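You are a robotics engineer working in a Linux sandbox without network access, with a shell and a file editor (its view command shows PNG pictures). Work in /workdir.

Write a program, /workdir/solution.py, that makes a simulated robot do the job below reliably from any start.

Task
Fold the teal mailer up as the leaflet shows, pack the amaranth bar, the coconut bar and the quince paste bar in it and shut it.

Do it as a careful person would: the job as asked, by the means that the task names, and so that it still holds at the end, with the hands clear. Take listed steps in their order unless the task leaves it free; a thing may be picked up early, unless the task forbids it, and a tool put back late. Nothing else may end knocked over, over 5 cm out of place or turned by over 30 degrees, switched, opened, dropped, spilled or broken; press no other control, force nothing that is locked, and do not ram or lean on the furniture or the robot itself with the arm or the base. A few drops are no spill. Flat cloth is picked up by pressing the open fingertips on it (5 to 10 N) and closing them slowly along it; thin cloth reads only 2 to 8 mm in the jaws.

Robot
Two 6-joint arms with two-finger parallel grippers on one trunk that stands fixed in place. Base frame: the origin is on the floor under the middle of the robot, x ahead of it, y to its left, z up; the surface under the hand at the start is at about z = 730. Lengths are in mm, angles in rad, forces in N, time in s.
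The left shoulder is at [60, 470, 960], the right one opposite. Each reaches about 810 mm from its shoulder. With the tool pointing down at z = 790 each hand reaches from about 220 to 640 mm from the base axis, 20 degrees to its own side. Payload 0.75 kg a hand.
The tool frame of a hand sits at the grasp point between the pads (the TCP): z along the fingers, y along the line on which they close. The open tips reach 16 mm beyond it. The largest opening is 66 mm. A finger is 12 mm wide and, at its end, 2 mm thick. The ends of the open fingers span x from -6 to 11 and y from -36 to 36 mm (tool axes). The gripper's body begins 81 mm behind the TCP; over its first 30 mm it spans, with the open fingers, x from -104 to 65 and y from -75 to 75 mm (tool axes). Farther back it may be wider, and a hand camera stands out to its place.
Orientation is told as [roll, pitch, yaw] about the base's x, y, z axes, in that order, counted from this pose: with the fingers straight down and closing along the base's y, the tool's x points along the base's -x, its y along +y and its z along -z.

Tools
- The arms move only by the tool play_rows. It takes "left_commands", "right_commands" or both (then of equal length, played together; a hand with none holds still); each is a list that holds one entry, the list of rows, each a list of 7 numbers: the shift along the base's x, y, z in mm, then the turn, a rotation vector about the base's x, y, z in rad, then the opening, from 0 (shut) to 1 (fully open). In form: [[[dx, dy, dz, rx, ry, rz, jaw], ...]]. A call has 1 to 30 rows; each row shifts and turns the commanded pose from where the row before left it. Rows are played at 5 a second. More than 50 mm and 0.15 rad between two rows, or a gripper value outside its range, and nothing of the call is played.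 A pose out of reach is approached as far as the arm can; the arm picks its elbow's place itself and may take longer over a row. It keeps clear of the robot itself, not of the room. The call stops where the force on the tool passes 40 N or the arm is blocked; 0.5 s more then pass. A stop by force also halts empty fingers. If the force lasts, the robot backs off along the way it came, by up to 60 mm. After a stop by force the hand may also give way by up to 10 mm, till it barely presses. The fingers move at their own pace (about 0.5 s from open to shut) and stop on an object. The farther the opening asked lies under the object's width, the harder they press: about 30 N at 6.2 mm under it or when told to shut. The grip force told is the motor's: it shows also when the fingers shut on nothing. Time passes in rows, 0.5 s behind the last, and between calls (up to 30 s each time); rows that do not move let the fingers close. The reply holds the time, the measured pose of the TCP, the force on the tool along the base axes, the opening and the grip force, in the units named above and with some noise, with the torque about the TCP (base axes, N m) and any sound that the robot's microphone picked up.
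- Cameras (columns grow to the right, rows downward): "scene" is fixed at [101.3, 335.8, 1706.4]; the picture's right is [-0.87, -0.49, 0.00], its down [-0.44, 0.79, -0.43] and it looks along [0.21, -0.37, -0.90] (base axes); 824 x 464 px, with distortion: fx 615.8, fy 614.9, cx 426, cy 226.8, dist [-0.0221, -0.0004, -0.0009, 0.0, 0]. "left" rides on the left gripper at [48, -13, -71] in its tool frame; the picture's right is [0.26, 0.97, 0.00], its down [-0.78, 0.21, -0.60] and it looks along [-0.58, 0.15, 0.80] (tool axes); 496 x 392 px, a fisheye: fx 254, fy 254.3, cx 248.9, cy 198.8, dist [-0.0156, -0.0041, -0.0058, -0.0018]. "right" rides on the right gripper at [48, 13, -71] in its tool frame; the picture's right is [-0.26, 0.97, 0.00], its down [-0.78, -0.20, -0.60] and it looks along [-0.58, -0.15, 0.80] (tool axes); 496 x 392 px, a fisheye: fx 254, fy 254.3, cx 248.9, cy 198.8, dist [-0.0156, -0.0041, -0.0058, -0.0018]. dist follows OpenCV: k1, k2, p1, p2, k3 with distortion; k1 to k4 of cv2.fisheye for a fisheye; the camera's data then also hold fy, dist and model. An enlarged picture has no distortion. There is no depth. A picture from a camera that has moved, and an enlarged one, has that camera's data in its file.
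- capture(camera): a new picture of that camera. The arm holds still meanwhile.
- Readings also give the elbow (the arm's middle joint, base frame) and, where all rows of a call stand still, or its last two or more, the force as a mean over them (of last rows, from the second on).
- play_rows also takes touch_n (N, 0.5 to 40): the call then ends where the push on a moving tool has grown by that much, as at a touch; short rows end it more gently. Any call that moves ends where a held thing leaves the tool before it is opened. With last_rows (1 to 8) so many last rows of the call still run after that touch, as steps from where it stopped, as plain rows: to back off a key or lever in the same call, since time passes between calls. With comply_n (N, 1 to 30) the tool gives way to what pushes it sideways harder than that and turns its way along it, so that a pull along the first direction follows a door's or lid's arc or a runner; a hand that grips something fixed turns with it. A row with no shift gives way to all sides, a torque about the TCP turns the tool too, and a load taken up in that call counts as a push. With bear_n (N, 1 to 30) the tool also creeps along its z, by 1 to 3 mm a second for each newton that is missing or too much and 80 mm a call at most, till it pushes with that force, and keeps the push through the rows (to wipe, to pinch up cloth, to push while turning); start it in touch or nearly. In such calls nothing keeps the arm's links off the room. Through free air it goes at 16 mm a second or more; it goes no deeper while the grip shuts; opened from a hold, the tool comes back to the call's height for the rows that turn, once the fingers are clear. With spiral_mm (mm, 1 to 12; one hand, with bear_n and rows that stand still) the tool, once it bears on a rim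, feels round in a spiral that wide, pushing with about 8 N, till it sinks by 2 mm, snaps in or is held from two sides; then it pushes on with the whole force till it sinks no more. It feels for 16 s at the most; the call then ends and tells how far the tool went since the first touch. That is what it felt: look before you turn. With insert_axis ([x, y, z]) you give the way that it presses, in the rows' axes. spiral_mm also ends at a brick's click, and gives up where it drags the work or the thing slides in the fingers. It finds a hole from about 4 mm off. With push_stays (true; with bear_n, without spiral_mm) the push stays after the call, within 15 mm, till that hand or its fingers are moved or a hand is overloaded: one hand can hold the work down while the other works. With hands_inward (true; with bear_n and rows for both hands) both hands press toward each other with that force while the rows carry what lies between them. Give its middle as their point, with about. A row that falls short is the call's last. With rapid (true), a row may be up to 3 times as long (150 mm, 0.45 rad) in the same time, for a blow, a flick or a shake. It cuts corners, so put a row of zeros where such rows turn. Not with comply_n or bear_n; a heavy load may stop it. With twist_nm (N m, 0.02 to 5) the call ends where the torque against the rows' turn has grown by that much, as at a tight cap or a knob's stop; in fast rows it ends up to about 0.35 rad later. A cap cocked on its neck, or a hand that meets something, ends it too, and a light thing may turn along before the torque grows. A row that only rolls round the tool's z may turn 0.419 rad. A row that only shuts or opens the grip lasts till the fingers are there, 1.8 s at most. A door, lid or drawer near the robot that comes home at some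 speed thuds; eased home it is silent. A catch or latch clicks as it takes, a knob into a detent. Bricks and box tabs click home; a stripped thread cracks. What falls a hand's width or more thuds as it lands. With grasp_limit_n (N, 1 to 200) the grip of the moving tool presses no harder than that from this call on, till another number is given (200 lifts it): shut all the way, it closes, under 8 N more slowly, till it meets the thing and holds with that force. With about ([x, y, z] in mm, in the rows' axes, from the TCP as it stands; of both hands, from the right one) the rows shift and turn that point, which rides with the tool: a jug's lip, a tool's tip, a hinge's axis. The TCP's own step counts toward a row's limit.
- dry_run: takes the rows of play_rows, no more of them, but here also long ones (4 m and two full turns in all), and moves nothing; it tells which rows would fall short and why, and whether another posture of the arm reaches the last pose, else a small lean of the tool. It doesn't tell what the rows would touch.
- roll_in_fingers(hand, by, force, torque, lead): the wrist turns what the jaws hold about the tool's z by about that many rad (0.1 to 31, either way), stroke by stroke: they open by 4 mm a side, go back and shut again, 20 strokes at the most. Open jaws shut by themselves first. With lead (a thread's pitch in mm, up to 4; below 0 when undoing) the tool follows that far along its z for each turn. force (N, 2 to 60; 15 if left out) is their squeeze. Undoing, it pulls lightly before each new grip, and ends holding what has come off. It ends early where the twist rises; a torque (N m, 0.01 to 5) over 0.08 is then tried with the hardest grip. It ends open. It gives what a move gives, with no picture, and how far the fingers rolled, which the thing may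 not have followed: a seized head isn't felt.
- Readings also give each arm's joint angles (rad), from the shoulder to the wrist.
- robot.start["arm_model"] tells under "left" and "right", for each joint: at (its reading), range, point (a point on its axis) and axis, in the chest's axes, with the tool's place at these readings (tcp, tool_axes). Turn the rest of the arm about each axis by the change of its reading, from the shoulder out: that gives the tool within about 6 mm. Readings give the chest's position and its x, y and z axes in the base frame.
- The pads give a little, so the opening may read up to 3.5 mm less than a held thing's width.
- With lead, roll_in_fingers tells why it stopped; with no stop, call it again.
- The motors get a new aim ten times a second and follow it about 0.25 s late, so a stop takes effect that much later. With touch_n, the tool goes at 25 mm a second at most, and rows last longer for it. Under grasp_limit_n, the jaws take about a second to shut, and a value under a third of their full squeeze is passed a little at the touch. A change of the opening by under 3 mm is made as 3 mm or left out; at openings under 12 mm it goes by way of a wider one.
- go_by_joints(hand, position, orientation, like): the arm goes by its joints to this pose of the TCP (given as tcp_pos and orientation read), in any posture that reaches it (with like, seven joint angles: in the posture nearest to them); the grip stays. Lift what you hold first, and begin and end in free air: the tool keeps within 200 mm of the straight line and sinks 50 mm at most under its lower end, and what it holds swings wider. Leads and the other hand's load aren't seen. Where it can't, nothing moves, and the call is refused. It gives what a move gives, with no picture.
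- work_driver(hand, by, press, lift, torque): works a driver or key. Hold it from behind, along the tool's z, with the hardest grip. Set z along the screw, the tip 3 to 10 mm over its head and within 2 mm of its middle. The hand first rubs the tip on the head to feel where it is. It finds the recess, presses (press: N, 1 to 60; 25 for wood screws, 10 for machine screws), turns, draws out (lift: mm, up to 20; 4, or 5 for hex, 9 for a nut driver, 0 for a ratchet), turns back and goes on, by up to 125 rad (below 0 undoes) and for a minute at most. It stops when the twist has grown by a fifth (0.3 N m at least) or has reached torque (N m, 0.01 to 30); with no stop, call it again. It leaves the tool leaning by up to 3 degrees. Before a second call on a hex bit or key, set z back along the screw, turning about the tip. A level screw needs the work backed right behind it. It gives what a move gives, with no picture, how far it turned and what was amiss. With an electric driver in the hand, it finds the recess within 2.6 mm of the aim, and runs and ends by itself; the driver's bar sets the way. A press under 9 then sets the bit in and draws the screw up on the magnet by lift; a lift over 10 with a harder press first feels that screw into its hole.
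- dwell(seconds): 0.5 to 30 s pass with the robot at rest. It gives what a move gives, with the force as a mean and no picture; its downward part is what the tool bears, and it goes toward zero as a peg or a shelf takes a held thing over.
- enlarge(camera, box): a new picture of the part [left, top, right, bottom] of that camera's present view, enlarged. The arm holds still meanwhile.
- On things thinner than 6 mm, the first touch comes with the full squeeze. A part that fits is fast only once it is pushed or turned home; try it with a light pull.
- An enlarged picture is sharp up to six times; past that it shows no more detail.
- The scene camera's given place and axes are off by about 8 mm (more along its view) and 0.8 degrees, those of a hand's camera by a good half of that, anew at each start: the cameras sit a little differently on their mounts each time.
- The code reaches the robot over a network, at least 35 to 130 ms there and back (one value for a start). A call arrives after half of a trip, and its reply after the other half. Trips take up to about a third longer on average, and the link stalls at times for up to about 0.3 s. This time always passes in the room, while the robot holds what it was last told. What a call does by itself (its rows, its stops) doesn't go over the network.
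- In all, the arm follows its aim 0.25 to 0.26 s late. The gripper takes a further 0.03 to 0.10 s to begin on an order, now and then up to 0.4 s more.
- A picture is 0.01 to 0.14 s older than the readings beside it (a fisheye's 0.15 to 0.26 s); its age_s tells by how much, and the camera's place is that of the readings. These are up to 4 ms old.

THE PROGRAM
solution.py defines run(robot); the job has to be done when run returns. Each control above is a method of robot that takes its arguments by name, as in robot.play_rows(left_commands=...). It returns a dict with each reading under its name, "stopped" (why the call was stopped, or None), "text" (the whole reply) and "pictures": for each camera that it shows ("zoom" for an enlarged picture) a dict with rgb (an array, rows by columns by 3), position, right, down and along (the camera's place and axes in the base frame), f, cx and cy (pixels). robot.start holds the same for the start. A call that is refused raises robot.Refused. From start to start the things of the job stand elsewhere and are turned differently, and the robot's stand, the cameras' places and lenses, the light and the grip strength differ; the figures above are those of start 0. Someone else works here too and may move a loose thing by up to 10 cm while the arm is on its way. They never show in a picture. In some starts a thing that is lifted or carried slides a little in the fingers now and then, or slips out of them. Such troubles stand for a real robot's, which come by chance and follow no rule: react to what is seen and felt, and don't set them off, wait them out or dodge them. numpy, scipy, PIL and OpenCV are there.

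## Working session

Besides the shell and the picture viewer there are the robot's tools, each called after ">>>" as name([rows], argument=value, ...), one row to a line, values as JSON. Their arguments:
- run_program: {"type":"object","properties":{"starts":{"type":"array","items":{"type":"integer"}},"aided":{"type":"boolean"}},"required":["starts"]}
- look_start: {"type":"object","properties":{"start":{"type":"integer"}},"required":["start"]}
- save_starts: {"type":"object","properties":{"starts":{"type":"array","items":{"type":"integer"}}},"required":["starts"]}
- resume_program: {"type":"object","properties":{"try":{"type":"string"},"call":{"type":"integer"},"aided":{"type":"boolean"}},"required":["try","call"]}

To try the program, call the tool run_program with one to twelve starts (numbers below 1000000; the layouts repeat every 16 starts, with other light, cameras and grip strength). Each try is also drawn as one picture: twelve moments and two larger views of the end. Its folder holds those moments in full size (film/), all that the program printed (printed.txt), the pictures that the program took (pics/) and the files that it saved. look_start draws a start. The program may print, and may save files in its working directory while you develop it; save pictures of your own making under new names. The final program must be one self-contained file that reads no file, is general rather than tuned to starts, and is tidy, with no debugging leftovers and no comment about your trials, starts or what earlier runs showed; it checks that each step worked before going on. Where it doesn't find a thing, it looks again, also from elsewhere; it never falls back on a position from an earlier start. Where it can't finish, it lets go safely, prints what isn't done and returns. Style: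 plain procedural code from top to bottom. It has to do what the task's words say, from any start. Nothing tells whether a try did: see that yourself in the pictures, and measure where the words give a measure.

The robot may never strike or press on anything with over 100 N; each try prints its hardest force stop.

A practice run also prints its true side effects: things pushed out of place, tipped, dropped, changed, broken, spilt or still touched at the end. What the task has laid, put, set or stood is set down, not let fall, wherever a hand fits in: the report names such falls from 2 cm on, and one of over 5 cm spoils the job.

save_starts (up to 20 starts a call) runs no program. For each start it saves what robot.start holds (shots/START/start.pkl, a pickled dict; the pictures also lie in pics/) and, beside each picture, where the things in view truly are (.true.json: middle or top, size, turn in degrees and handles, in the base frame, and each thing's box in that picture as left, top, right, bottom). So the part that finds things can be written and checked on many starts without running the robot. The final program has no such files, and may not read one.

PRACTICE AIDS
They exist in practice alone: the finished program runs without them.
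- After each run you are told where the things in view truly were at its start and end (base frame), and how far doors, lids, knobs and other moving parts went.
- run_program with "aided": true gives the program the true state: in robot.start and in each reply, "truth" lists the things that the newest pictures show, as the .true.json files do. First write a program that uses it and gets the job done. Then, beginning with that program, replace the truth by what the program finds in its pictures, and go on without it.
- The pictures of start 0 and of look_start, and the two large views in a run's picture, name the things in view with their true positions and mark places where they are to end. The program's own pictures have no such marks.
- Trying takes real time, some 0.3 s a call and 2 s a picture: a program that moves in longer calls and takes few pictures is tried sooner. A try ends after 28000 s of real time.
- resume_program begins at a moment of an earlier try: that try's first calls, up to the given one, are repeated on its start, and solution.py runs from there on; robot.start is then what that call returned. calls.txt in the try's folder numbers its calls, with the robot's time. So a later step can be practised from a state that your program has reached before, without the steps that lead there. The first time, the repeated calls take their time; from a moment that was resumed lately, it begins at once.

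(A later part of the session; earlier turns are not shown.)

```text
truly, at the start (base frame, mm): teal mailer middle [353.0, -95.0, 731.0], turned -106.0 degrees; amaranth bar middle [435.0, 161.0, 738.0], turned -10.0 degrees; teal mailer inside top [357.0, -96.0, 733.0], turned -106.0 degrees; coconut bar middle [302.0, 189.0, 738.0], turned 3.0 degrees; quince paste bar middle [572.0, 83.0, 738.0], turned -107.0 degrees; teal mailer right outer wall middle [323.0, -204.0, 731.0], turned to -0.0 degrees (shut 90.0, open 0.0); teal mailer front wall middle [276.0, -74.0, 731.0], turned to 0.0 degrees (shut 90.0, open 0.0); teal mailer right front ear middle [249.0, -173.0, 731.0], turned to -0.0 degrees (shut 90.0, open 0.0); teal mailer right wall top middle [314.0, -236.0, 731.0], turned to -0.0 degrees (shut 90.0, open 0.0); teal mailer back wall middle [432.0, -117.0, 731.0], turned to -0.0 degrees (shut 90.0, open 0.0); teal mailer right back ear middle [402.0, -215.0, 731.0], turned to 0.0 degrees (shut 90.0, open 0.0); teal mailer left inner wall middle [401.0, 76.0, 731.0], turned to -0.0 degrees (shut 90.0, open 0.0); teal mailer right inner wall middle [306.0, -267.0, 731.0], turned to -0.0 degrees (shut 90.0, open 0.0); teal mailer left front ear middle [304.0, 25.0, 731.0], turned to -0.0 degrees (shut 90.0, open 0.0); teal mailer left wall top middle [393.0, 45.0, 731.0], turned to -0.0 degrees (shut 90.0, open 0.0); teal mailer left outer wall middle [384.0, 14.0, 731.0], turned to -0.0 degrees (shut 90.0, open 0.0)
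truly, at the end (base frame, mm): teal mailer middle [376.0, -34.0, 731.0], turned -90.0 degrees; amaranth bar middle [373.0, -40.0, 757.0], turned -90.0 degrees; teal mailer inside top [380.0, -34.0, 733.0], turned -90.0 degrees; coconut bar middle [373.0, -41.0, 773.0], turned -90.0 degrees; quince paste bar middle [375.0, -43.0, 741.0], turned -90.0 degrees; folded t-shirt middle [383.0, -435.0, 761.0], turned -89.0 degrees; folded t-shirt middle [375.0, -443.0, 740.0], turned -91.0 degrees; teal mailer right wall top middle [375.0, -114.0, 791.0], turned to 83.1 degrees (shut 90.0, open 0.0); teal mailer left wall top middle [376.0, 46.0, 791.0], turned to 84.6 degrees (shut 90.0, open 0.0); teal mailer right outer wall middle [375.0, -117.0, 761.0], turned to 89.6 degrees (shut 90.0, open 0.0); teal mailer right front ear middle [346.0, -114.0, 760.0], turned to 89.4 degrees (shut 90.0, open 0.0); teal mailer right inner wall middle [375.0, -110.0, 763.0], turned to 96.2 degrees (shut 90.0, open 0.0); teal mailer right lid wing middle [376.0, -103.0, 767.0], turned to 96.9 degrees (shut 90.0, open 0.0); teal mailer right back ear middle [403.0, -114.0, 759.0], turned to 89.5 degrees (shut 90.0, open 0.0); teal mailer left outer wall middle [376.0, 50.0, 761.0], turned to 89.5 degrees (shut 90.0, open 0.0); teal mailer left front ear middle [347.0, 47.0, 760.0], turned to 89.4 degrees (shut 90.0, open 0.0)
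truly, parts that move: teal mailer right outer wall turns from 90 (shut) to 0 (open) degrees: -0 at the start, -0.1 to 90.5 on the way, 89.6 at the end; teal mailer front wall turns from 90 (shut) to 0 (open) degrees: 0 at the start, 0 to 139.5 on the way, 89.1 at the end; teal mailer right front ear turns from 90 (shut) to 0 (open) degrees: -0 at the start, -9.6 to 147.1 on the way, 89.4 at the end; teal mailer right wall top turns from 90 (shut) to 0 (open) degrees: -0 at the start, -1.4 to 98.5 on the way, 83.1 at the end; teal mailer back wall turns from 90 (shut) to 0 (open) degrees: -0 at the start, -0 to 93.9 on the way, 90.6 at the end; teal mailer right back ear turns from 90 (shut) to 0 (open) degrees: 0 at the start, -1.2 to 146.5 on the way, 89.5 at the end; teal mailer left inner wall turns from 90 (shut) to 0 (open) degrees: -0 at the start, -0 to 109.8 on the way, 94.6 at the end; teal mailer right inner wall turns from 90 (shut) to 0 (open) degrees: -0 at the start, -0 to 108.9 on the way, 96.2 at the end

start 249: the program ran to its end; ended at 1319 s after 604 calls; force stops 0; side effects: none; picture: runs/095_start249/film.png
truly, at the start (base frame, mm): teal mailer middle [394.0, -193.0, 731.0], turned -84.0 degrees; amaranth bar middle [535.0, 47.0, 738.0], turned 80.0 degrees; teal mailer inside top [398.0, -193.0, 733.0], turned -84.0 degrees; coconut bar middle [418.0, 49.0, 738.0], turned -9.0 degrees; quince paste bar middle [642.0, 87.0, 738.0], turned 117.0 degrees; teal mailer front wall middle [314.0, -202.0, 731.0], turned to 0.0 degrees (shut 90.0, open 0.0); teal mailer left inner wall middle [375.0, -16.0, 731.0], turned to -0.0 degrees (shut 90.0, open 0.0); teal mailer back wall middle [474.0, -185.0, 731.0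], turned to -0.0 degrees (shut 90.0, open 0.0); teal mailer left outer wall middle [382.0, -81.0, 731.0], turned to -0.0 degrees (shut 90.0, open 0.0); teal mailer left front ear middle [304.0, -100.0, 731.0], turned to -0.0 degrees (shut 90.0, open 0.0); teal mailer right outer wall middle [406.0, -306.0, 731.0], turned to -0.0 degrees (shut 90.0, open 0.0); teal mailer right front ear middle [325.0, -304.0, 731.0], turned to -0.0 degrees (shut 90.0, open 0.0); teal mailer left wall top middle [378.0, -48.0, 731.0], turned to -0.0 degrees (shut 90.0, open 0.0); teal mailer left back ear middle [462.0, -83.0, 731.0], turned to 0.0 degrees (shut 90.0, open 0.0); teal mailer right back ear middle [484.0, -287.0, 731.0], turned to 0.0 degrees (shut 90.0, open 0.0); teal mailer right wall top middle [409.0, -338.0, 731.0], turned to -0.0 degrees (shut 90.0, open 0.0)
truly, at the end (base frame, mm): teal mailer middle [374.0, -35.0, 731.0], turned -90.0 degrees; amaranth bar middle [373.0, -45.0, 741.0], turned 91.0 degrees; teal mailer inside top [378.0, -35.0, 733.0], turned -90.0 degrees; coconut bar middle [374.0, -44.0, 757.0], turned -90.0 degrees; quince paste bar middle [374.0, -43.0, 773.0], turned 90.0 degrees; teal mailer right wall top middle [374.0, -115.0, 791.0], turned to 84.9 degrees (shut 90.0, open 0.0); folded t-shirt middle [433.0, -485.0, 761.0], turned -89.0 degrees; teal mailer left wall top middle [373.0, 45.0, 791.0], turned to 83.3 degrees (shut 90.0, open 0.0); teal mailer right outer wall middle [374.0, -119.0, 761.0], turned to 89.5 degrees (shut 90.0, open 0.0); teal mailer right front ear middle [345.0, -115.0, 760.0], turned to 89.4 degrees (shut 90.0, open 0.0); teal mailer right inner wall middle [374.0, -112.0, 762.0], turned to 94.4 degrees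 (shut 90.0, open 0.0); teal mailer right lid wing middle [375.0, -105.0, 767.0], turned to 96.7 degrees (shut 90.0, open 0.0); teal mailer right back ear middle [402.0, -115.0, 759.0], turned to 89.5 degrees (shut 90.0, open 0.0); folded t-shirt middle [425.0, -493.0, 740.0], turned -91.0 degrees; teal mailer left outer wall middle [373.0, 48.0, 761.0], turned to 89.6 degrees (shut 90.0, open 0.0); teal mailer left front ear middle [344.0, 45.0, 760.0], turned to 89.4 degrees (shut 90.0, open 0.0)
truly, parts that move: teal mailer front wall turns from 90 (shut) to 0 (open) degrees: 0 at the start, 0 to 139.5 on the way, 89.1 at the end; teal mailer left inner wall turns from 90 (shut) to 0 (open) degrees: -0 at the start, -0 to 108.2 on the way, 95.9 at the end; teal mailer back wall turns from 90 (shut) to 0 (open) degrees: -0 at the start, -0 to 93.9 on the way, 90.5 at the end; teal mailer left outer wall turns from 90 (shut) to 0 (open) degrees: -0 at the start, -0 to 90.6 on the way, 89.6 at the end; teal mailer left front ear turns from 90 (shut) to 0 (open) degrees: -0 at the start, -9.8 to 141.1 on the way, 89.4 at the end; teal mailer right outer wall turns from 90 (shut) to 0 (open) degrees: -0 at the start, -0 to 90.5 on the way, 89.5 at the end; teal mailer right front ear turns from 90 (shut) to 0 (open) degrees: -0 at the start, -9.8 to 150.2 on the way, 89.4 at the end; teal mailer left wall top turns from 90 (shut) to 0 (open) degrees: -0 at the start, -0.1 to 94.1 on the way, 83.3 at the end

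start 250: the program ran to its end; ended at 1384 s after 669 calls; force stops 0; side effects: none; picture: runs/095_start250/film.png
truly, at the start (base frame, mm): teal mailer middle [424.0, -62.0, 731.0], turned 160.0 degrees; amaranth bar middle [550.0, 112.0, 738.0], turned -71.0 degrees; teal mailer inside top [423.0, -66.0, 733.0], turned 160.0 degrees; coconut bar middle [402.0, 129.0, 738.0], turned 141.0 degrees; quince paste bar middle [631.0, 82.0, 738.0], turned 107.0 degrees; teal mailer right front ear middle [356.0, 48.0, 731.0], turned to -0.0 degrees (shut 90.0, open 0.0); teal mailer front wall middle [452.0, 13.0, 731.0], turned to 0.0 degrees (shut 90.0, open 0.0); teal mailer right wall top middle [288.0, -12.0, 731.0], turned to -0.0 degrees (shut 90.0, open 0.0); teal mailer right outer wall middle [318.0, -23.0, 731.0], turned to -0.0 degrees (shut 90.0, open 0.0); teal mailer right inner wall middle [258.0, -1.0, 731.0], turned to -0.0 degrees (shut 90.0, open 0.0); teal mailer right back ear middle [301.0, -102.0, 731.0], turned to 0.0 degrees (shut 90.0, open 0.0); teal mailer right lid wing middle [281.0, -181.0, 731.0], turned to 0.0 degrees (shut 90.0, open 0.0); teal mailer left front ear middle [548.0, -23.0, 731.0], turned to -0.0 degrees (shut 90.0, open 0.0); teal mailer back wall middle [397.0, -139.0, 731.0], turned to -0.0 degrees (shut 90.0, open 0.0); teal mailer lid middle [369.0, -213.0, 731.0], turned to -0.0 degrees (shut 90.0, open 0.0); teal mailer tuck flap middle [343.0, -284.0, 731.0], turned to -0.0 degrees (shut 90.0, open 0.0)
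truly, at the end (base frame, mm): teal mailer middle [368.0, -42.0, 731.0], turned -90.0 degrees; amaranth bar middle [365.0, -49.0, 757.0], turned -90.0 degrees; teal mailer inside top [372.0, -42.0, 733.0], turned -90.0 degrees; coconut bar middle [365.0, -50.0, 741.0], turned 90.0 degrees; quince paste bar middle [365.0, -49.0, 773.0], turned 90.0 degrees; teal mailer right wall top middle [368.0, -122.0, 791.0], turned to 83.0 degrees (shut 90.0, open 0.0); folded t-shirt middle [383.0, -485.0, 761.0], turned -89.0 degrees; teal mailer right outer wall middle [368.0, -126.0, 761.0], turned to 89.6 degrees (shut 90.0, open 0.0); teal mailer right front ear middle [338.0, -122.0, 760.0], turned to 89.4 degrees (shut 90.0, open 0.0); teal mailer left wall top middle [368.0, 38.0, 790.0], turned to 90.9 degrees (shut 90.0, open 0.0); teal mailer right inner wall middle [368.0, -119.0, 763.0], turned to 96.3 degrees (shut 90.0, open 0.0); folded t-shirt middle [375.0, -493.0, 740.0], turned -91.0 degrees; teal mailer right lid wing middle [369.0, -111.0, 767.0], turned to 98.7 degrees (shut 90.0, open 0.0); teal mailer left outer wall middle [368.0, 41.0, 761.0], turned to 89.5 degrees (shut 90.0, open 0.0); teal mailer left front ear middle [339.0, 38.0, 760.0], turned to 89.6 degrees (shut 90.0, open 0.0); teal mailer left inner wall middle [368.0, 34.0, 762.0], turned to 88.4 degrees (shut 90.0, open 0.0)
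truly, parts that move: teal mailer right front ear turns from 90 (shut) to 0 (open) degrees: -0 at the start, -6.5 to 144.4 on the way, 89.4 at the end; teal mailer front wall turns from 90 (shut) to 0 (open) degrees: 0 at the start, 0 to 137.9 on the way, 89.1 at the end; teal mailer right wall top turns from 90 (shut) to 0 (open) degrees: -0 at the start, -1.1 to 98.6 on the way, 83 at the end; teal mailer right outer wall turns from 90 (shut) to 0 (open) degrees: -0 at the start, -0 to 90.5 on the way, 89.6 at the end; teal mailer right inner wall turns from 90 (shut) to 0 (open) degrees: -0 at the start, -0 to 108.7 on the way, 96.3 at the end; teal mailer right back ear turns from 90 (shut) to 0 (open) degrees: 0 at the start, -1.1 to 147.1 on the way, 89.5 at the end; teal mailer right lid wing turns from 90 (shut) to 0 (open) degrees: 0 at the start, 0 to 165.1 on the way, 98.7 at the end; teal mailer left front ear turns from 90 (shut) to 0 (open) degrees: -0 at the start, -6.5 to 153.7 on the way, 89.6 at the end
pack the third bar: the quince paste bar is not in the fingers
shut the lid: the left fingers have slipped off the wall

start 251: the program ran to its end; ended at 1305 s after 610 calls; force stops 0; side effects: none; picture: runs/095_start251/film.png
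truly, at the start (base frame, mm): teal mailer middle [365.0, -45.0, 731.0], turned -114.0 degrees; amaranth bar middle [546.0, 122.0, 738.0], turned -85.0 degrees; teal mailer inside top [369.0, -47.0, 733.0], turned -114.0 degrees; coconut bar middle [341.0, 176.0, 738.0], turned -9.0 degrees; quince paste bar middle [637.0, 127.0, 738.0], turned 133.0 degrees; teal mailer right outer wall middle [319.0, -148.0, 731.0], turned to -0.0 degrees (shut 90.0, open 0.0); teal mailer right wall top middle [305.0, -178.0, 731.0], turned to -0.0 degrees (shut 90.0, open 0.0); teal mailer right back ear middle [395.0, -171.0, 731.0], turned to 0.0 degrees (shut 90.0, open 0.0); teal mailer right front ear middle [250.0, -105.0, 731.0], turned to -0.0 degrees (shut 90.0, open 0.0); teal mailer right inner wall middle [292.0, -207.0, 731.0], turned to -0.0 degrees (shut 90.0, open 0.0); teal mailer back wall middle [439.0, -78.0, 731.0], turned to -0.0 degrees (shut 90.0, open 0.0); teal mailer front wall middle [292.0, -12.0, 731.0], turned to 0.0 degrees (shut 90.0, open 0.0); teal mailer left inner wall middle [439.0, 117.0, 731.0], turned to -0.0 degrees (shut 90.0, open 0.0); teal mailer left front ear middle [335.0, 81.0, 731.0], turned to -0.0 degrees (shut 90.0, open 0.0); teal mailer left wall top middle [426.0, 88.0, 731.0], turned to -0.0 degrees (shut 90.0, open 0.0); teal mailer right lid wing middle [473.0, -196.0, 731.0], turned to 0.0 degrees (shut 90.0, open 0.0)
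truly, at the end (base frame, mm): teal mailer middle [380.0, -32.0, 731.0], turned -89.0 degrees; amaranth bar middle [379.0, -39.0, 741.0], turned -90.0 degrees; teal mailer inside top [384.0, -32.0, 733.0], turned -89.0 degrees; coconut bar middle [378.0, -42.0, 757.0], turned -89.0 degrees; quince paste bar middle [378.0, -43.0, 773.0], turned 90.0 degrees; folded t-shirt middle [433.0, -435.0, 761.0], turned -89.0 degrees; folded t-shirt middle [425.0, -443.0, 740.0], turned -91.0 degrees; teal mailer right wall top middle [381.0, -112.0, 791.0], turned to 80.7 degrees (shut 90.0, open 0.0); teal mailer left wall top middle [379.0, 48.0, 791.0], turned to 84.6 degrees (shut 90.0, open 0.0); teal mailer right outer wall middle [381.0, -115.0, 761.0], turned to 89.6 degrees (shut 90.0, open 0.0); teal mailer right front ear middle [352.0, -112.0, 760.0], turned to 89.4 degrees (shut 90.0, open 0.0); teal mailer right inner wall middle [381.0, -108.0, 763.0], turned to 98.5 degrees (shut 90.0, open 0.0); teal mailer right lid wing middle [382.0, -100.0, 767.0], turned to 99.2 degrees (shut 90.0, open 0.0); teal mailer right back ear middle [409.0, -112.0, 759.0], turned to 89.5 degrees (shut 90.0, open 0.0); teal mailer left outer wall middle [379.0, 52.0, 761.0], turned to 89.5 degrees (shut 90.0, open 0.0); teal mailer left front ear middle [350.0, 48.0, 760.0], turned to 89.4 degrees (shut 90.0, open 0.0)
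truly, parts that move: teal mailer right outer wall turns from 90 (shut) to 0 (open) degrees: -0 at the start, -0 to 90.5 on the way, 89.6 at the end; teal mailer right wall top turns from 90 (shut) to 0 (open) degrees: -0 at the start, -1 to 98.6 on the way, 80.7 at the end; teal mailer right back ear turns from 90 (shut) to 0 (open) degrees: 0 at the start, -1.1 to 150 on the way, 89.5 at the end; teal mailer right front ear turns from 90 (shut) to 0 (open) degrees: -0 at the start, -10.4 to 153.6 on the way, 89.4 at the end; teal mailer right inner wall turns from 90 (shut) to 0 (open) degrees: -0 at the start, -0 to 107.5 on the way, 98.5 at the end; teal mailer back wall turns from 90 (shut) to 0 (open) degrees: -0 at the start, -0 to 93.4 on the way, 90.1 at the end; teal mailer front wall turns from 90 (shut) to 0 (open) degrees: 0 at the start, 0 to 139.8 on the way, 89.1 at the end; teal mailer left inner wall turns from 90 (shut) to 0 (open) degrees: -0 at the start, -0 to 108.9 on the way, 94.7 at the end
pack the first bar: the amaranth bar has been moved
pack the second bar: a move was cut short (stopped in row 6 (left hand): the held thing left the tool; the commanded pose is now the measured one)
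```

```bash
cd /workdir; cat dev/pic2.py; ls runs/095_start241 runs/095_start241/pics | tail -60; tail -130 runs/095_start241/calls.txt | cut -c1-200
```

```text
# usage: pic2.py RUN cols width first last  (file numbers)
import sys,glob
from PIL import Image, ImageDraw
run=sorted(glob.glob(f'/workdir/runs/{sys.argv[1]}*'))[-1]; cols=int(sys.argv[2]); w=int(sys.argv[3])
num=lambda f:int(f.split('/')[-1].split('_')[0])
P=sorted(glob.glob(run+'/pics/*.png'),key=num)
if len(sys.argv)==6 and sys.argv[5].startswith('+'): fs=[f for f in P if num(f)>=int(sys.argv[4])][:int(sys.argv[5])]
else: fs=[f for f in P if str(num(f)) in sys.argv[4:]]
ims=[Image.open(f).convert('RGB') for f in fs]; ims=[i.resize((w,round(i.height*w/i.width)),Image.LANCZOS) for i in ims]
h=max(i.height for i in ims); W=Image.new('RGB',(w*cols,h*((len(ims)+cols-1)//cols)))
for k,(i,f) in enumerate(zip(ims,fs)):
    ImageDraw.Draw(i).text((3,3),f.split('/')[-1][:-4],fill=(255,0,0),font_size=14); W.paste(i,(k%cols*w,k//cols*h))
W.save('/tmp/a.png'); print(W.size)
603_left.json
603_left.png
607_left.json
607_left.png
610_left.json
610_left.png
612_left.json
612_left.png
614_left.json
614_left.png
616_left.json
616_left.png
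630_left.json
630_left.png
634_left.json
634_left.png
637_left.json
637_left.png
639_left.json
639_left.png
641_left.json
641_left.png
644_left.json
644_left.png
658_left.json
658_left.png
662_left.json
662_left.png
667_right.json
667_right.png
672_right.json
672_right.png
675_right.json
675_right.png
685_scene.json
685_scene.png
686_zoom.json
686_zoom.png
690_left.json
690_left.png
695_right.json
695_right.png
715_scene.json
715_scene.png
716_zoom.json
716_zoom.png
720_left.json
720_left.png
725_right.json
725_right.png
745_scene.json
745_scene.png
746_zoom.json
746_zoom.png
750_left.json
750_left.png
755_right.json
755_right.png
767_right.json
767_right.png
580 1262.0 s capture
581 1263.8 s play_rows
582 1266.0 s play_rows
583 1266.3 s capture
584 1268.5 s play_rows
585 1268.8 s capture
586 1272.9 s play_rows
587 1273.3 s capture
588 1275.5 s play_rows
589 1275.9 s capture
590 1277.0 s play_rows
591 1279.1 s play_rows
592 1280.0 s play_rows
593 1280.8 s play_rows
594 1283.2 s play_rows
595 1285.2 s play_rows
596 1291.0 s play_rows
597 1292.1 s play_rows
598 1293.3 s play_rows
599 1294.4 s play_rows
600 1295.6 s play_rows
601 1297.3 s play_rows
602 1298.7 s play_rows
603 1299.1 s capture
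604 1302.1 s play_rows
605 1308.3 s play_rows
606 1309.4 s play_rows
607 1309.7 s capture
608 1312.4 s play_rows
609 1313.2 s play_rows
610 1315.0 s play_rows
611 1317.5 s play_rows
612 1317.8 s capture
613 1320.3 s play_rows
614 1326.4 s play_rows
615 1328.2 s play_rows
616 1329.9 s play_rows
617 1330.2 s capture
618 1334.2 s play_rows
619 1335.5 s play_rows
620 1335.8 s capture
621 1337.9 s go_by_joints
622 1338.8 s go_by_joints
623 1340.6 s play_rows
624 1343.9 s play_rows
625 1350.5 s play_rows
626 1355.2 s play_rows
627 1362.0 s play_rows
628 1365.1 s play_rows
629 1365.2 s capture
630 1369.8 s enlarge
631 1373.0 s play_rows
632 1382.8 s play_rows
633 1383.9 s play_rows
634 1384.3 s capture
635 1391.6 s play_rows
636 1393.5 s play_rows
637 1396.8 s play_rows
638 1398.0 s play_rows
639 1398.4 s capture
640 1401.2 s play_rows
641 1403.6 s play_rows
642 1405.5 s play_rows
643 1407.1 s play_rows
644 1408.9 s play_rows
645 1410.6 s play_rows
646 1412.0 s play_rows
647 1414.3 s play_rows
648 1415.5 s play_rows
649 1416.4 s go_by_joints
650 1417.8 s go_by_joints
651 1419.7 s play_rows
652 1422.9 s play_rows
653 1424.8 s play_rows
654 1431.5 s play_rows
655 1434.9 s play_rows
656 1441.6 s play_rows
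657 1444.6 s play_rows
658 1444.7 s capture
659 1449.4 s enlarge
660 1452.8 s play_rows
661 1463.0 s play_rows
662 1464.1 s play_rows
663 1464.4 s capture
664 1472.4 s play_rows
665 1474.3 s play_rows
666 1477.6 s play_rows
667 1478.8 s play_rows
668 1479.2 s capture
669 1481.9 s play_rows
670 1483.5 s play_rows
671 1485.2 s play_rows
672 1486.8 s play_rows
673 1488.5 s play_rows
674 1490.1 s play_rows
675 1491.6 s play_rows
676 1494.4 s play_rows
677 1495.7 s play_rows
678 1496.6 s go_by_joints
679 1497.5 s go_by_joints
680 1499.1 s play_rows
681 1502.3 s play_rows
682 1504.2 s play_rows
683 1510.9 s play_rows
684 1514.3 s play_rows
685 1521.0 s play_rows
686 1524.0 s play_rows
687 1524.1 s capture
688 1528.7 s enlarge
689 1531.9 s play_rows
690 1541.5 s play_rows
691 1542.6 s play_rows
692 1543.0 s capture
693 1550.3 s play_rows
694 1552.2 s play_rows
695 1556.9 s play_rows
696 1558.4 s play_rows
697 1558.8 s capture
698 1562.1 s play_rows
699 1563.9 s play_rows
700 1565.2 s play_rows
701 1566.2 s play_rows
702 1567.7 s play_rows
703 1570.3 s play_rows
704 1601.0 s dwell
705 1602.0 s play_rows
706 1603.6 s play_rows
707 1605.1 s play_rows
708 1605.5 s capture
709 1611.4 s play_rows
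```

View /workdir/runs/095_start241/film.png

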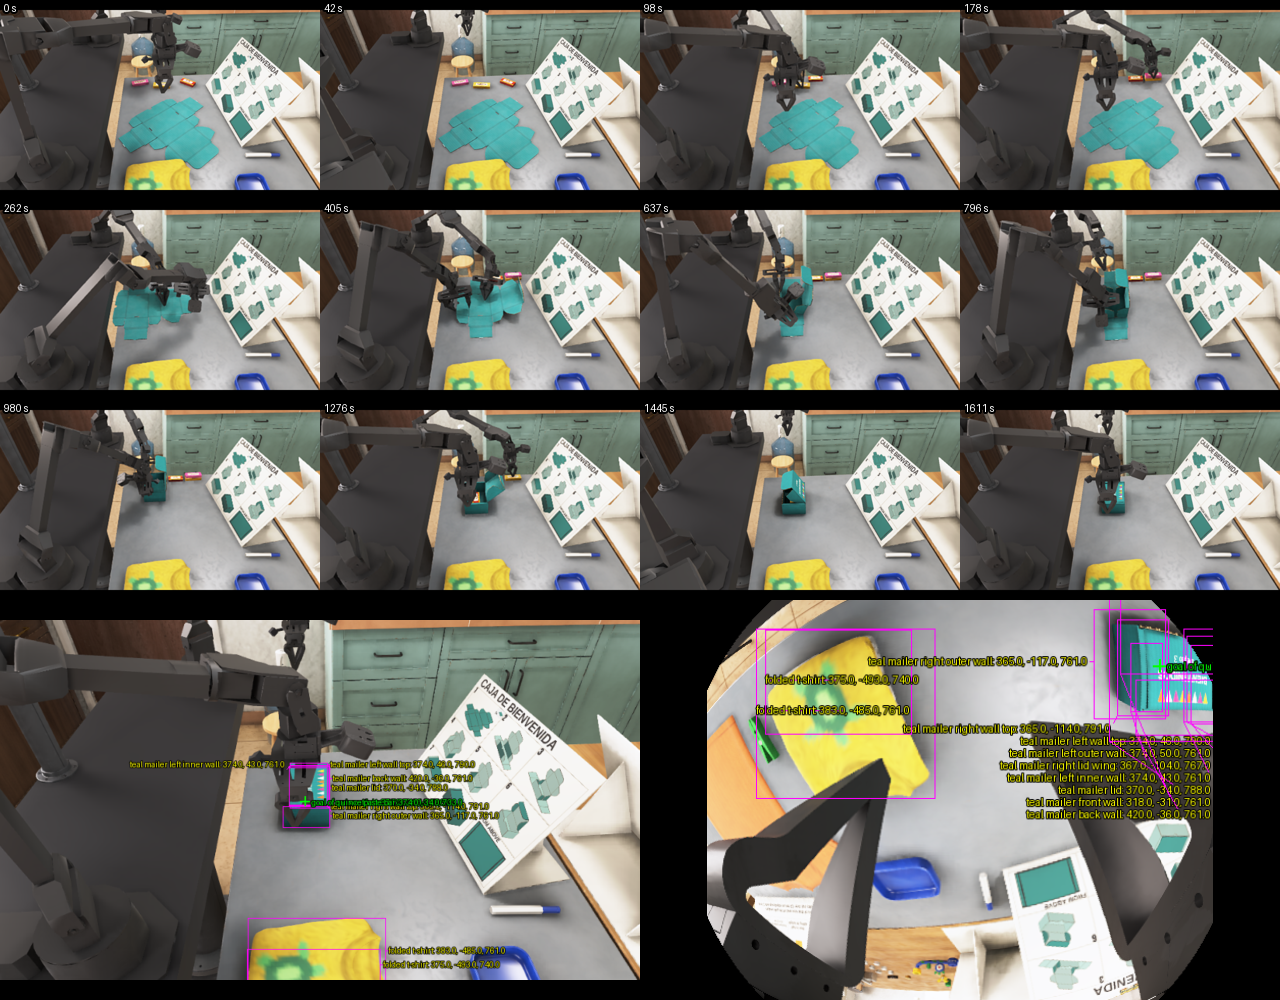

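```bash
cd /workdir; python3 dev/pic2.py 095_start241 4 480 658 662 667 672 675 686 690 695 716 720 725 746 750 755 767
```

```text
(1920, 1516)
```

View /tmp/a.png

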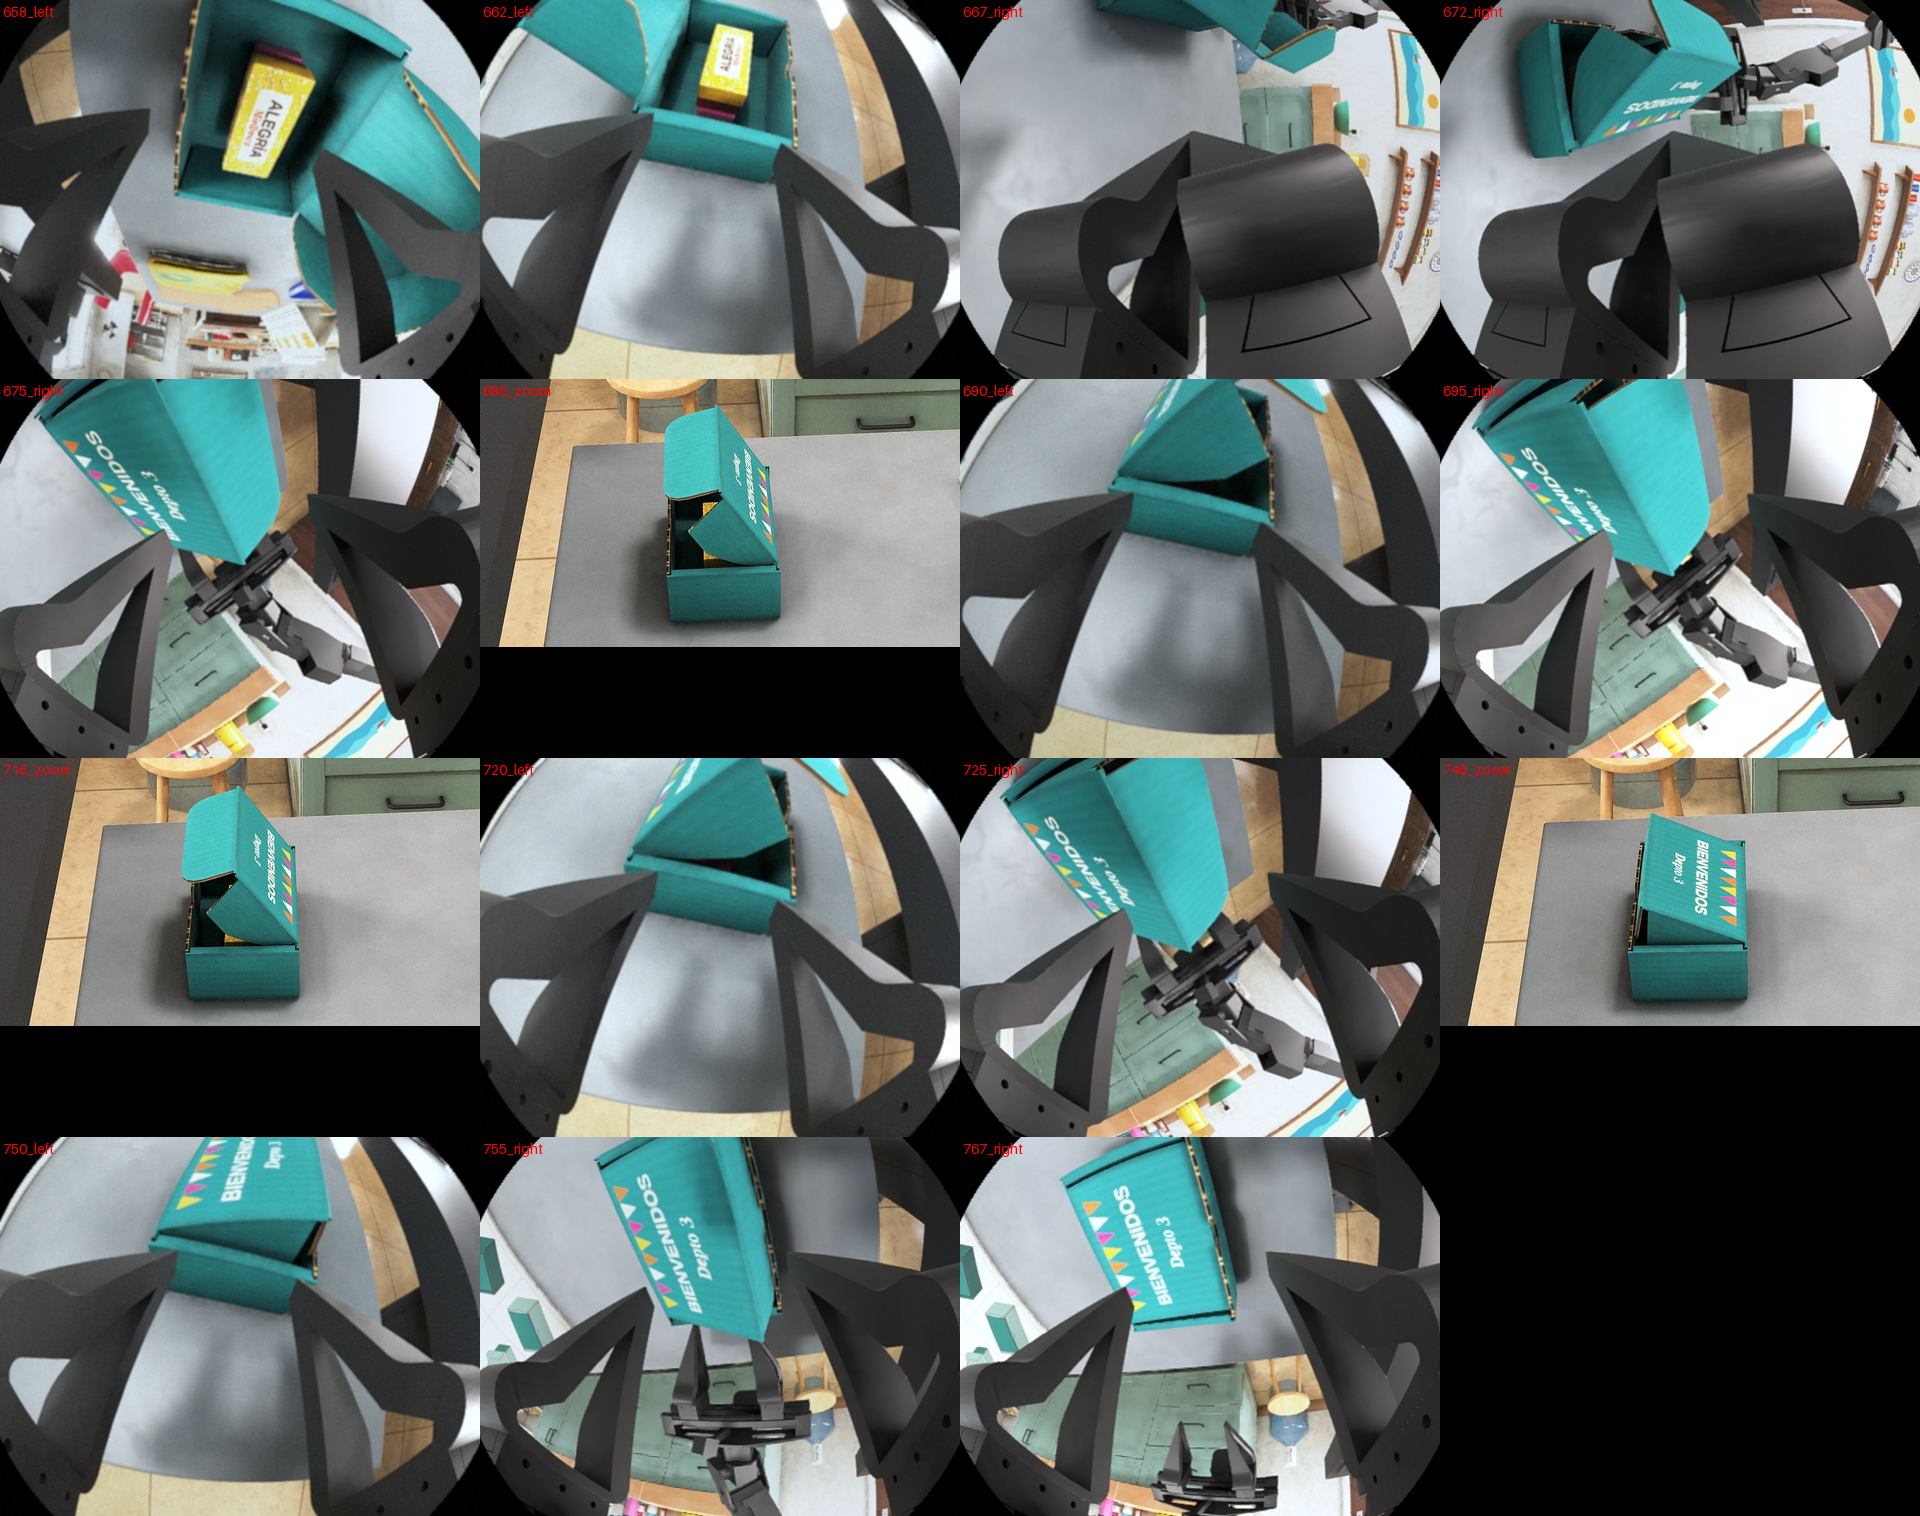

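```bash
cd /workdir; grep -l "in the way of the lid" runs/*/log.txt runs/*/printed.txt 2>/dev/null; echo; grep -l "slipped off" runs/*/log.txt runs/*/printed.txt 2>/dev/null; for f in $(grep -l "in the way of the lid" runs/*/log.txt | tail -6); do echo "== $f"; grep -B14 "in the way of the lid" $f | sed 's/  */ /g; s/\[ /[/g' | cut -c1-200 | head -34; done
```

```text
runs/081_start174/log.txt
runs/082_start189/log.txt
runs/090_start227/log.txt
runs/094_start202/log.txt
runs/081_start174/printed.txt
runs/082_start189/printed.txt
runs/083_start202/printed.txt
runs/090_start227/printed.txt
runs/094_start202/printed.txt
runs/095_start241/printed.txt
runs/095_start244/printed.txt

runs/089_start214/printed.txt
runs/095_start241/printed.txt
runs/095_start244/printed.txt
runs/095_start250/printed.txt
== runs/081_start174/log.txt
[597 t=1143] saw ama 0 true [370, -38, 757] -88 t0
CHECKPOINT s22 after call 598 clock 1146.0
STEP 22 shut the lid
[601 t=1153] look l 117 0.94 [2 2 1] (374,-29,-88,t0) | err 
[605 t=1158] holding Ltop=95 Linner=84 (374,-27,-88,t1) tip [-75 6 64] miss [0 0 -1] F [3 0 21] w 45.1
[607 t=1160] look r 112 0.98 [6 2 -2] (374,-27,-88,t1) | err Ltop=-14 Linner=14
[610 t=1169] tipped lid=54 Lwing=143 (374,-26,-88,t0) tip [39 -3 103] miss [-1 14 18] F [2 7 14] w 0.0
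[613 t=1173] look r 137 0.94 [0 0 1] (374,-26,-88,t0) back=90 lid=16 Lwing=108 | err Ltop=-14 Linner=14 Lwing=-13
[616 t=1179] look r 134 0.96 [-1 1 1] (374,-26,-88,t0) | err Ltop=-14 Linner=14 Lwing=-13
[619 t=1184] lid, lag [0. -1. -0.] lid=27 Lwing=112 tuck=94 (374,-26,-88,t0) tip [10 5 129] miss [0 1 0] F [-5 7 -1] w 43.4
[621 t=1188] lid, lag [0. -0. -2.] lid=36 Lwing=117 tuck=105 (374,-26,-88,t0) tip [10 -4 119] miss [0 1 2] F [-5 6 0] w 37.7
[623 t=1190] lid, lag [2. -0. -5.] lid=43 Lwing=123 tuck=114 (374,-26,-88,t0) tip [8 -10 111] miss [-2 1 7] F [-3 3 2] w 33.8
[625 t=1192] lid, lag [2. -1. -5.] lid=52 Lwing=136 tuck=116 (374,-26,-88,t0) tip [8 -16 100] miss [-4 2 9] F [-4 3 2] w 33.6
[627 t=1194] lid, lag [3. -5. -8.] lid=55 Lwing=141 tuck=120 (374,-26,-88,t0) tip [7 -16 94] miss [-6 6 13] F [1 0 13] w 34.1
[627 t=1194] AMISS shut the lid | something is in the way of the lid | at ['shut_lid']
== runs/082_start189/log.txt
STEP 22 shut the lid
[613 t=1192] look l 118 0.94 [2 -1 1] (371,-38,-89,t0) | err 
[616 t=1196] holding Ltop=86 (371,-38,-89,t0) tip [-79 4 65] miss [-2 0 1] F [0 0 21] w 48.1
[618 t=1199] look r 102 0.95 [1 4 -1] (371,-38,-89,t0) | err 
[621 t=1208] tipped lid=68 (371,-38,-89,t0) tip [39 -13 87] miss [-1 4 3] F [0 2 3] w 0.0
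[624 t=1211] look r 193 0.96 [-1 -1 1] (371,-38,-89,t0) back=91 LBear=91 lid=28 | err 
[627 t=1217] look r 64 0.63 [-3 4 2] (371,-38,-89,t0) | err lid=-5
[627 t=1217] look r 63 0.58 [4 5 6] (371,-38,-89,t0) | err 
[627 t=1217] look r 65 0.65 [-5 5 3] (371,-38,-89,t0) | err lid=-7
[630 t=1224] lid, lag [1. -1. -1.] LBear=90 lid=38 tuck=86 (371,-39,-89,t0) tip [9 -6 123] miss [-1 1 1] F [-3 4 0] w 42.9
[632 t=1227] lid, lag [2. -0. -1.] lid=47 tuck=91 (372,-38,-89,t0) tip [8 -13 113] miss [-2 1 2] F [-4 4 0] w 40.0
[634 t=1229] lid, lag [2. 0. -2.] lid=55 tuck=102 (374,-38,-89,t0) tip [8 -18 102] miss [-3 0 3] F [-4 3 0] w 32.5
[636 t=1231] lid, lag [1. -3. -6.] lid=59 tuck=99 (376,-38,-89,t0) tip [9 -21 96] miss [-4 3 8] F [1 0 11] w 33.0
[638 t=1233] lid, lag [3. -6. -13.] front=90 lid=60 tuck=100 (376,-38,-89,t0) tip [7 -22 93] miss [-6 8 18] F [6 -1 20] w 34.6
[638 t=1233] AMISS shut the lid | something is in the way of the lid | at ['shut_lid']
== runs/090_start227/log.txt
[522 t=1101] holding Ltop=95 Linner=84 (381,-34,-90,t0) tip [-75 0 64] miss [3 -4 -1] F [4 2 21] w 46.5
[524 t=1104] look r 107 0.99 [6 -6 -2] (381,-34,-90,t0) | err Ltop=-14 Linner=14
[527 t=1112] tipped Lwing=129 lid=54 (362,-31,-100,t0) tip [38 -11 91] miss [-2 7 7] F [-1 4 6] w 0.0
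[528 t=1112] holding Ltop=95 (362,-31,-100,t0) tip [-67 -10 63] miss [5 -9 -1] F [7 2 18] w 46.5
[531 t=1116] look r 107 0.5 [-6 26 -1] (362,-31,-100,t0) back=91 Lwing=104 lid=15 | err Ltop=-14 Linner=14 Lwing=-11
[531 t=1116] look r 100 0.54 [-8 29 -6] (362,-31,-100,t0) | err Ltop=-14 Linner=14 Lwing=-11 lid=6
[531 t=1116] look r 137 0.9 [-8 41 -1] (362,-31,-100,t0) | err Ltop=-14 Linner=14 Lwing=-11
[534 t=1125] look r 115 0.86 [0 -1 0] (362,-31,-100,t1) | err Ltop=-14 Linner=14 Lwing=-11
[537 t=1130] lid, lag [0. -1. -2.] Lwing=107 lid=27 tuck=88 (362,-31,-100,t1) tip [10 7 131] miss [0 1 2] F [-5 5 0] w 44.4
[539 t=1133] lid, lag [1. 1. -1.] Lwing=111 lid=37 tuck=100 (362,-31,-100,t0) tip [9 -4 119] miss [-1 0 3] F [-5 4 0] w 38.8
[541 t=1135] lid, lag [2. -1. -4.] Lwing=115 lid=43 tuck=112 (362,-31,-100,t0) tip [8 -9 110] miss [-3 1 6] F [-5 2 2] w 33.6
[543 t=1137] lid, lag [2. 0. -1.] Lwing=129 lid=55 tuck=112 (362,-31,-100,t0) tip [8 -17 96] miss [-4 1 5] F [1 0 7] w 33.9
[545 t=1139] lid, lag [1. -2. -2.] Lwing=144 lid=60 tuck=113 (362,-31,-100,t0) tip [9 -20 88] miss [-4 3 7] F [7 -3 6] w 33.9
[547 t=1140] lid, lag [1. -5. -8.] Lwing=146 lid=61 tuck=116 (362,-31,-100,t0) tip [9 -19 84] miss [-5 7 13] F [6 1 12] w 34.6
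[547 t=1140] AMISS shut the lid | something is in the way of the lid | at ['shut_lid']
--
[580 t=1214] holding Ltop=95 Lwing=103 (378,-44,-89,t0) tip [-74 4 68] miss [3 0 4] F [3 3 26] w 46.5
[583 t=1222] look r 90 0.67 [2 -4 1] (378,-44,-89,t0) | err Ltop=-14 Linner=14 Lwing=-8
[583 t=1222] look r 92 0.69 [3 -8 1] (378,-44,-89,t0) | err Ltop=-14 Linner=14 Lwing=-8
[583 t=1222] look r 89 0.67 [2 -5 1] (378,-44,-89,t0) | err Ltop=-14 Linner=14 Lwing=-8
[583 t=1222] look r 89 0.67 [2 -4 1] (378,-44,-89,t0) | err Ltop=-14 Linner=14 Lwing=-8
[583 t=1222] look r 90 0.66 [1 5 3] (378,-44,-89,t0) | err Ltop=-14 Linner=14 Lwing=-8 lid=-10 tuck=9
[583 t=1222] look r 92 0.7 [2 -5 1] (378,-44,-89,t0) | err Ltop=-14 Linner=14 Lwing=-8
[586 t=1233] lid, lag [-1. 1. 0.] Lwing=106 lid=36 tuck=82 (378,-44,-89,t0) tip [11 1 126] miss [1 -1 0] F [-5 6 -1] w 43.0
[588 t=1235] lid, lag [-0. 1. -1.] Lwing=110 lid=43 tuck=91 (378,-44,-89,t0) tip [10 -6 117] miss [0 -1 1] F [-4 4 1] w 39.9
[590 t=1237] lid, lag [-0. 0. -1.] Lwing=115 lid=50 tuck=108 (378,-43,-89,t0) tip [10 -10 107] miss [0 -1 2] F [-4 4 2] w 31.8
[592 t=1239] lid, lag [0. -2. -3.] Lwing=122 lid=56 tuck=109 (378,-43,-89,t0) tip [10 -15 98] miss [0 1 4] F [-4 3 2] w 31.8
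[594 t=1241] lid, lag [1. -2. -1.] Lwing=141 lid=64 tuck=109 (378,-43,-89,t0) tip [9 -19 87] miss [0 2 5] F [2 -1 9] w 32.2
[596 t=1243] lid, lag [1. -6. -7.] lid=64 tuck=112 (378,-43,-89,t0) tip [9 -18 83] miss [-1 8 11] F [0 4 12] w 34.6
[598 t=1245] lid, lag [1. -12. -10.] Lwing=143 lid=65 tuck=104 (378,-43,-89,t0) tip [9 -27 83] miss [-2 17 15] F [7 4 12] w 56.3
[598 t=1245] AMISS shut the lid | something is in the way of the lid | at ['shut_lid']
--
[618 t=1293] holding Ltop=95 Lwing=104 (365,-40,-93,t1) tip [-74 1 66] miss [3 -3 2] F [4 2 20] w 46.5
[621 t=1298] look r 53 0.39 [4 -3 1] (365,-39,-93,t1) | err Ltop=-14 Linner=14 Lwing=-6
== runs/094_start202/log.txt
[703 t=1405] look r 172 0.79 [-2 20 4] (361,-38,-95,t0) lid=24 Lwing=94 | err Ltop=-14 Linner=14
[706 t=1410] look r 51 0.37 [-2 0 1] (361,-38,-95,t0) | err Ltop=-14 Linner=14
[706 t=1410] look r 50 0.36 [-1 0 5] (361,-38,-95,t0) | err Ltop=-14 Linner=14
[706 t=1410] look r 52 0.38 [-1 1 3] (361,-38,-95,t0) | err Ltop=-14 Linner=14
[706 t=1410] look r 116 0.85 [-1 -1 1] (361,-38,-95,t0) | err Ltop=-14 Linner=14
[709 t=1419] lid, lag [1. 2. -0.] lid=35 tuck=84 (361,-38,-95,t0) tip [9 -4 124] miss [-1 -2 0] F [-6 4 -1] w 44.0
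[711 t=1421] lid, lag [1. 2. -1.] lid=42 tuck=98 Lwing=97 (361,-38,-95,t0) tip [9 -9 116] miss [-1 -3 2] F [-3 2 0] w 38.8
[713 t=1423] lid, lag [2. 1. -3.] lid=48 tuck=115 (362,-38,-95,t0) tip [8 -11 108] miss [-3 -3 4] F [-4 0 2] w 33.4
[715 t=1425] lid, lag [2. 1. 0.] lid=59 tuck=116 Lwing=100 (362,-38,-95,t0) tip [8 -18 95] miss [-4 -4 2] F [0 -2 5] w 33.6
[717 t=1427] lid, lag [2. 0. 1.] lid=66 tuck=116 Lwing=103 (362,-38,-95,t0) tip [8 -22 84] miss [-5 -4 1] F [-3 -2 3] w 33.8
[719 t=1429] lid, lag [1. -2. -2.] lid=71 tuck=116 Lwing=108 (362,-38,-95,t0) tip [9 -23 78] miss [-5 -2 3] F [4 -5 4] w 33.6
[721 t=1431] lid, lag [-1. -9. -2.] lid=71 tuck=103 Lwing=110 (362,-38,-95,t0) tip [11 -30 76] miss [-4 7 5] F [3 -1 4] w 58.8
[723 t=1433] lid, lag [-2. -8. -5.] lid=76 tuck=100 Lwing=129 (362,-38,-95,t0) tip [12 -33 70] miss [-3 11 9] F [-4 5 11] w 59.2
[725 t=1434] lid, lag [-1. -8. -12.] lid=78 tuck=100 Lwing=141 (362,-38,-95,t0) tip [11 -34 68] miss [-2 13 17] F [4 4 21] w 59.2
[725 t=1434] AMISS shut the lid | something is in the way of the lid | at ['shut_lid']
```

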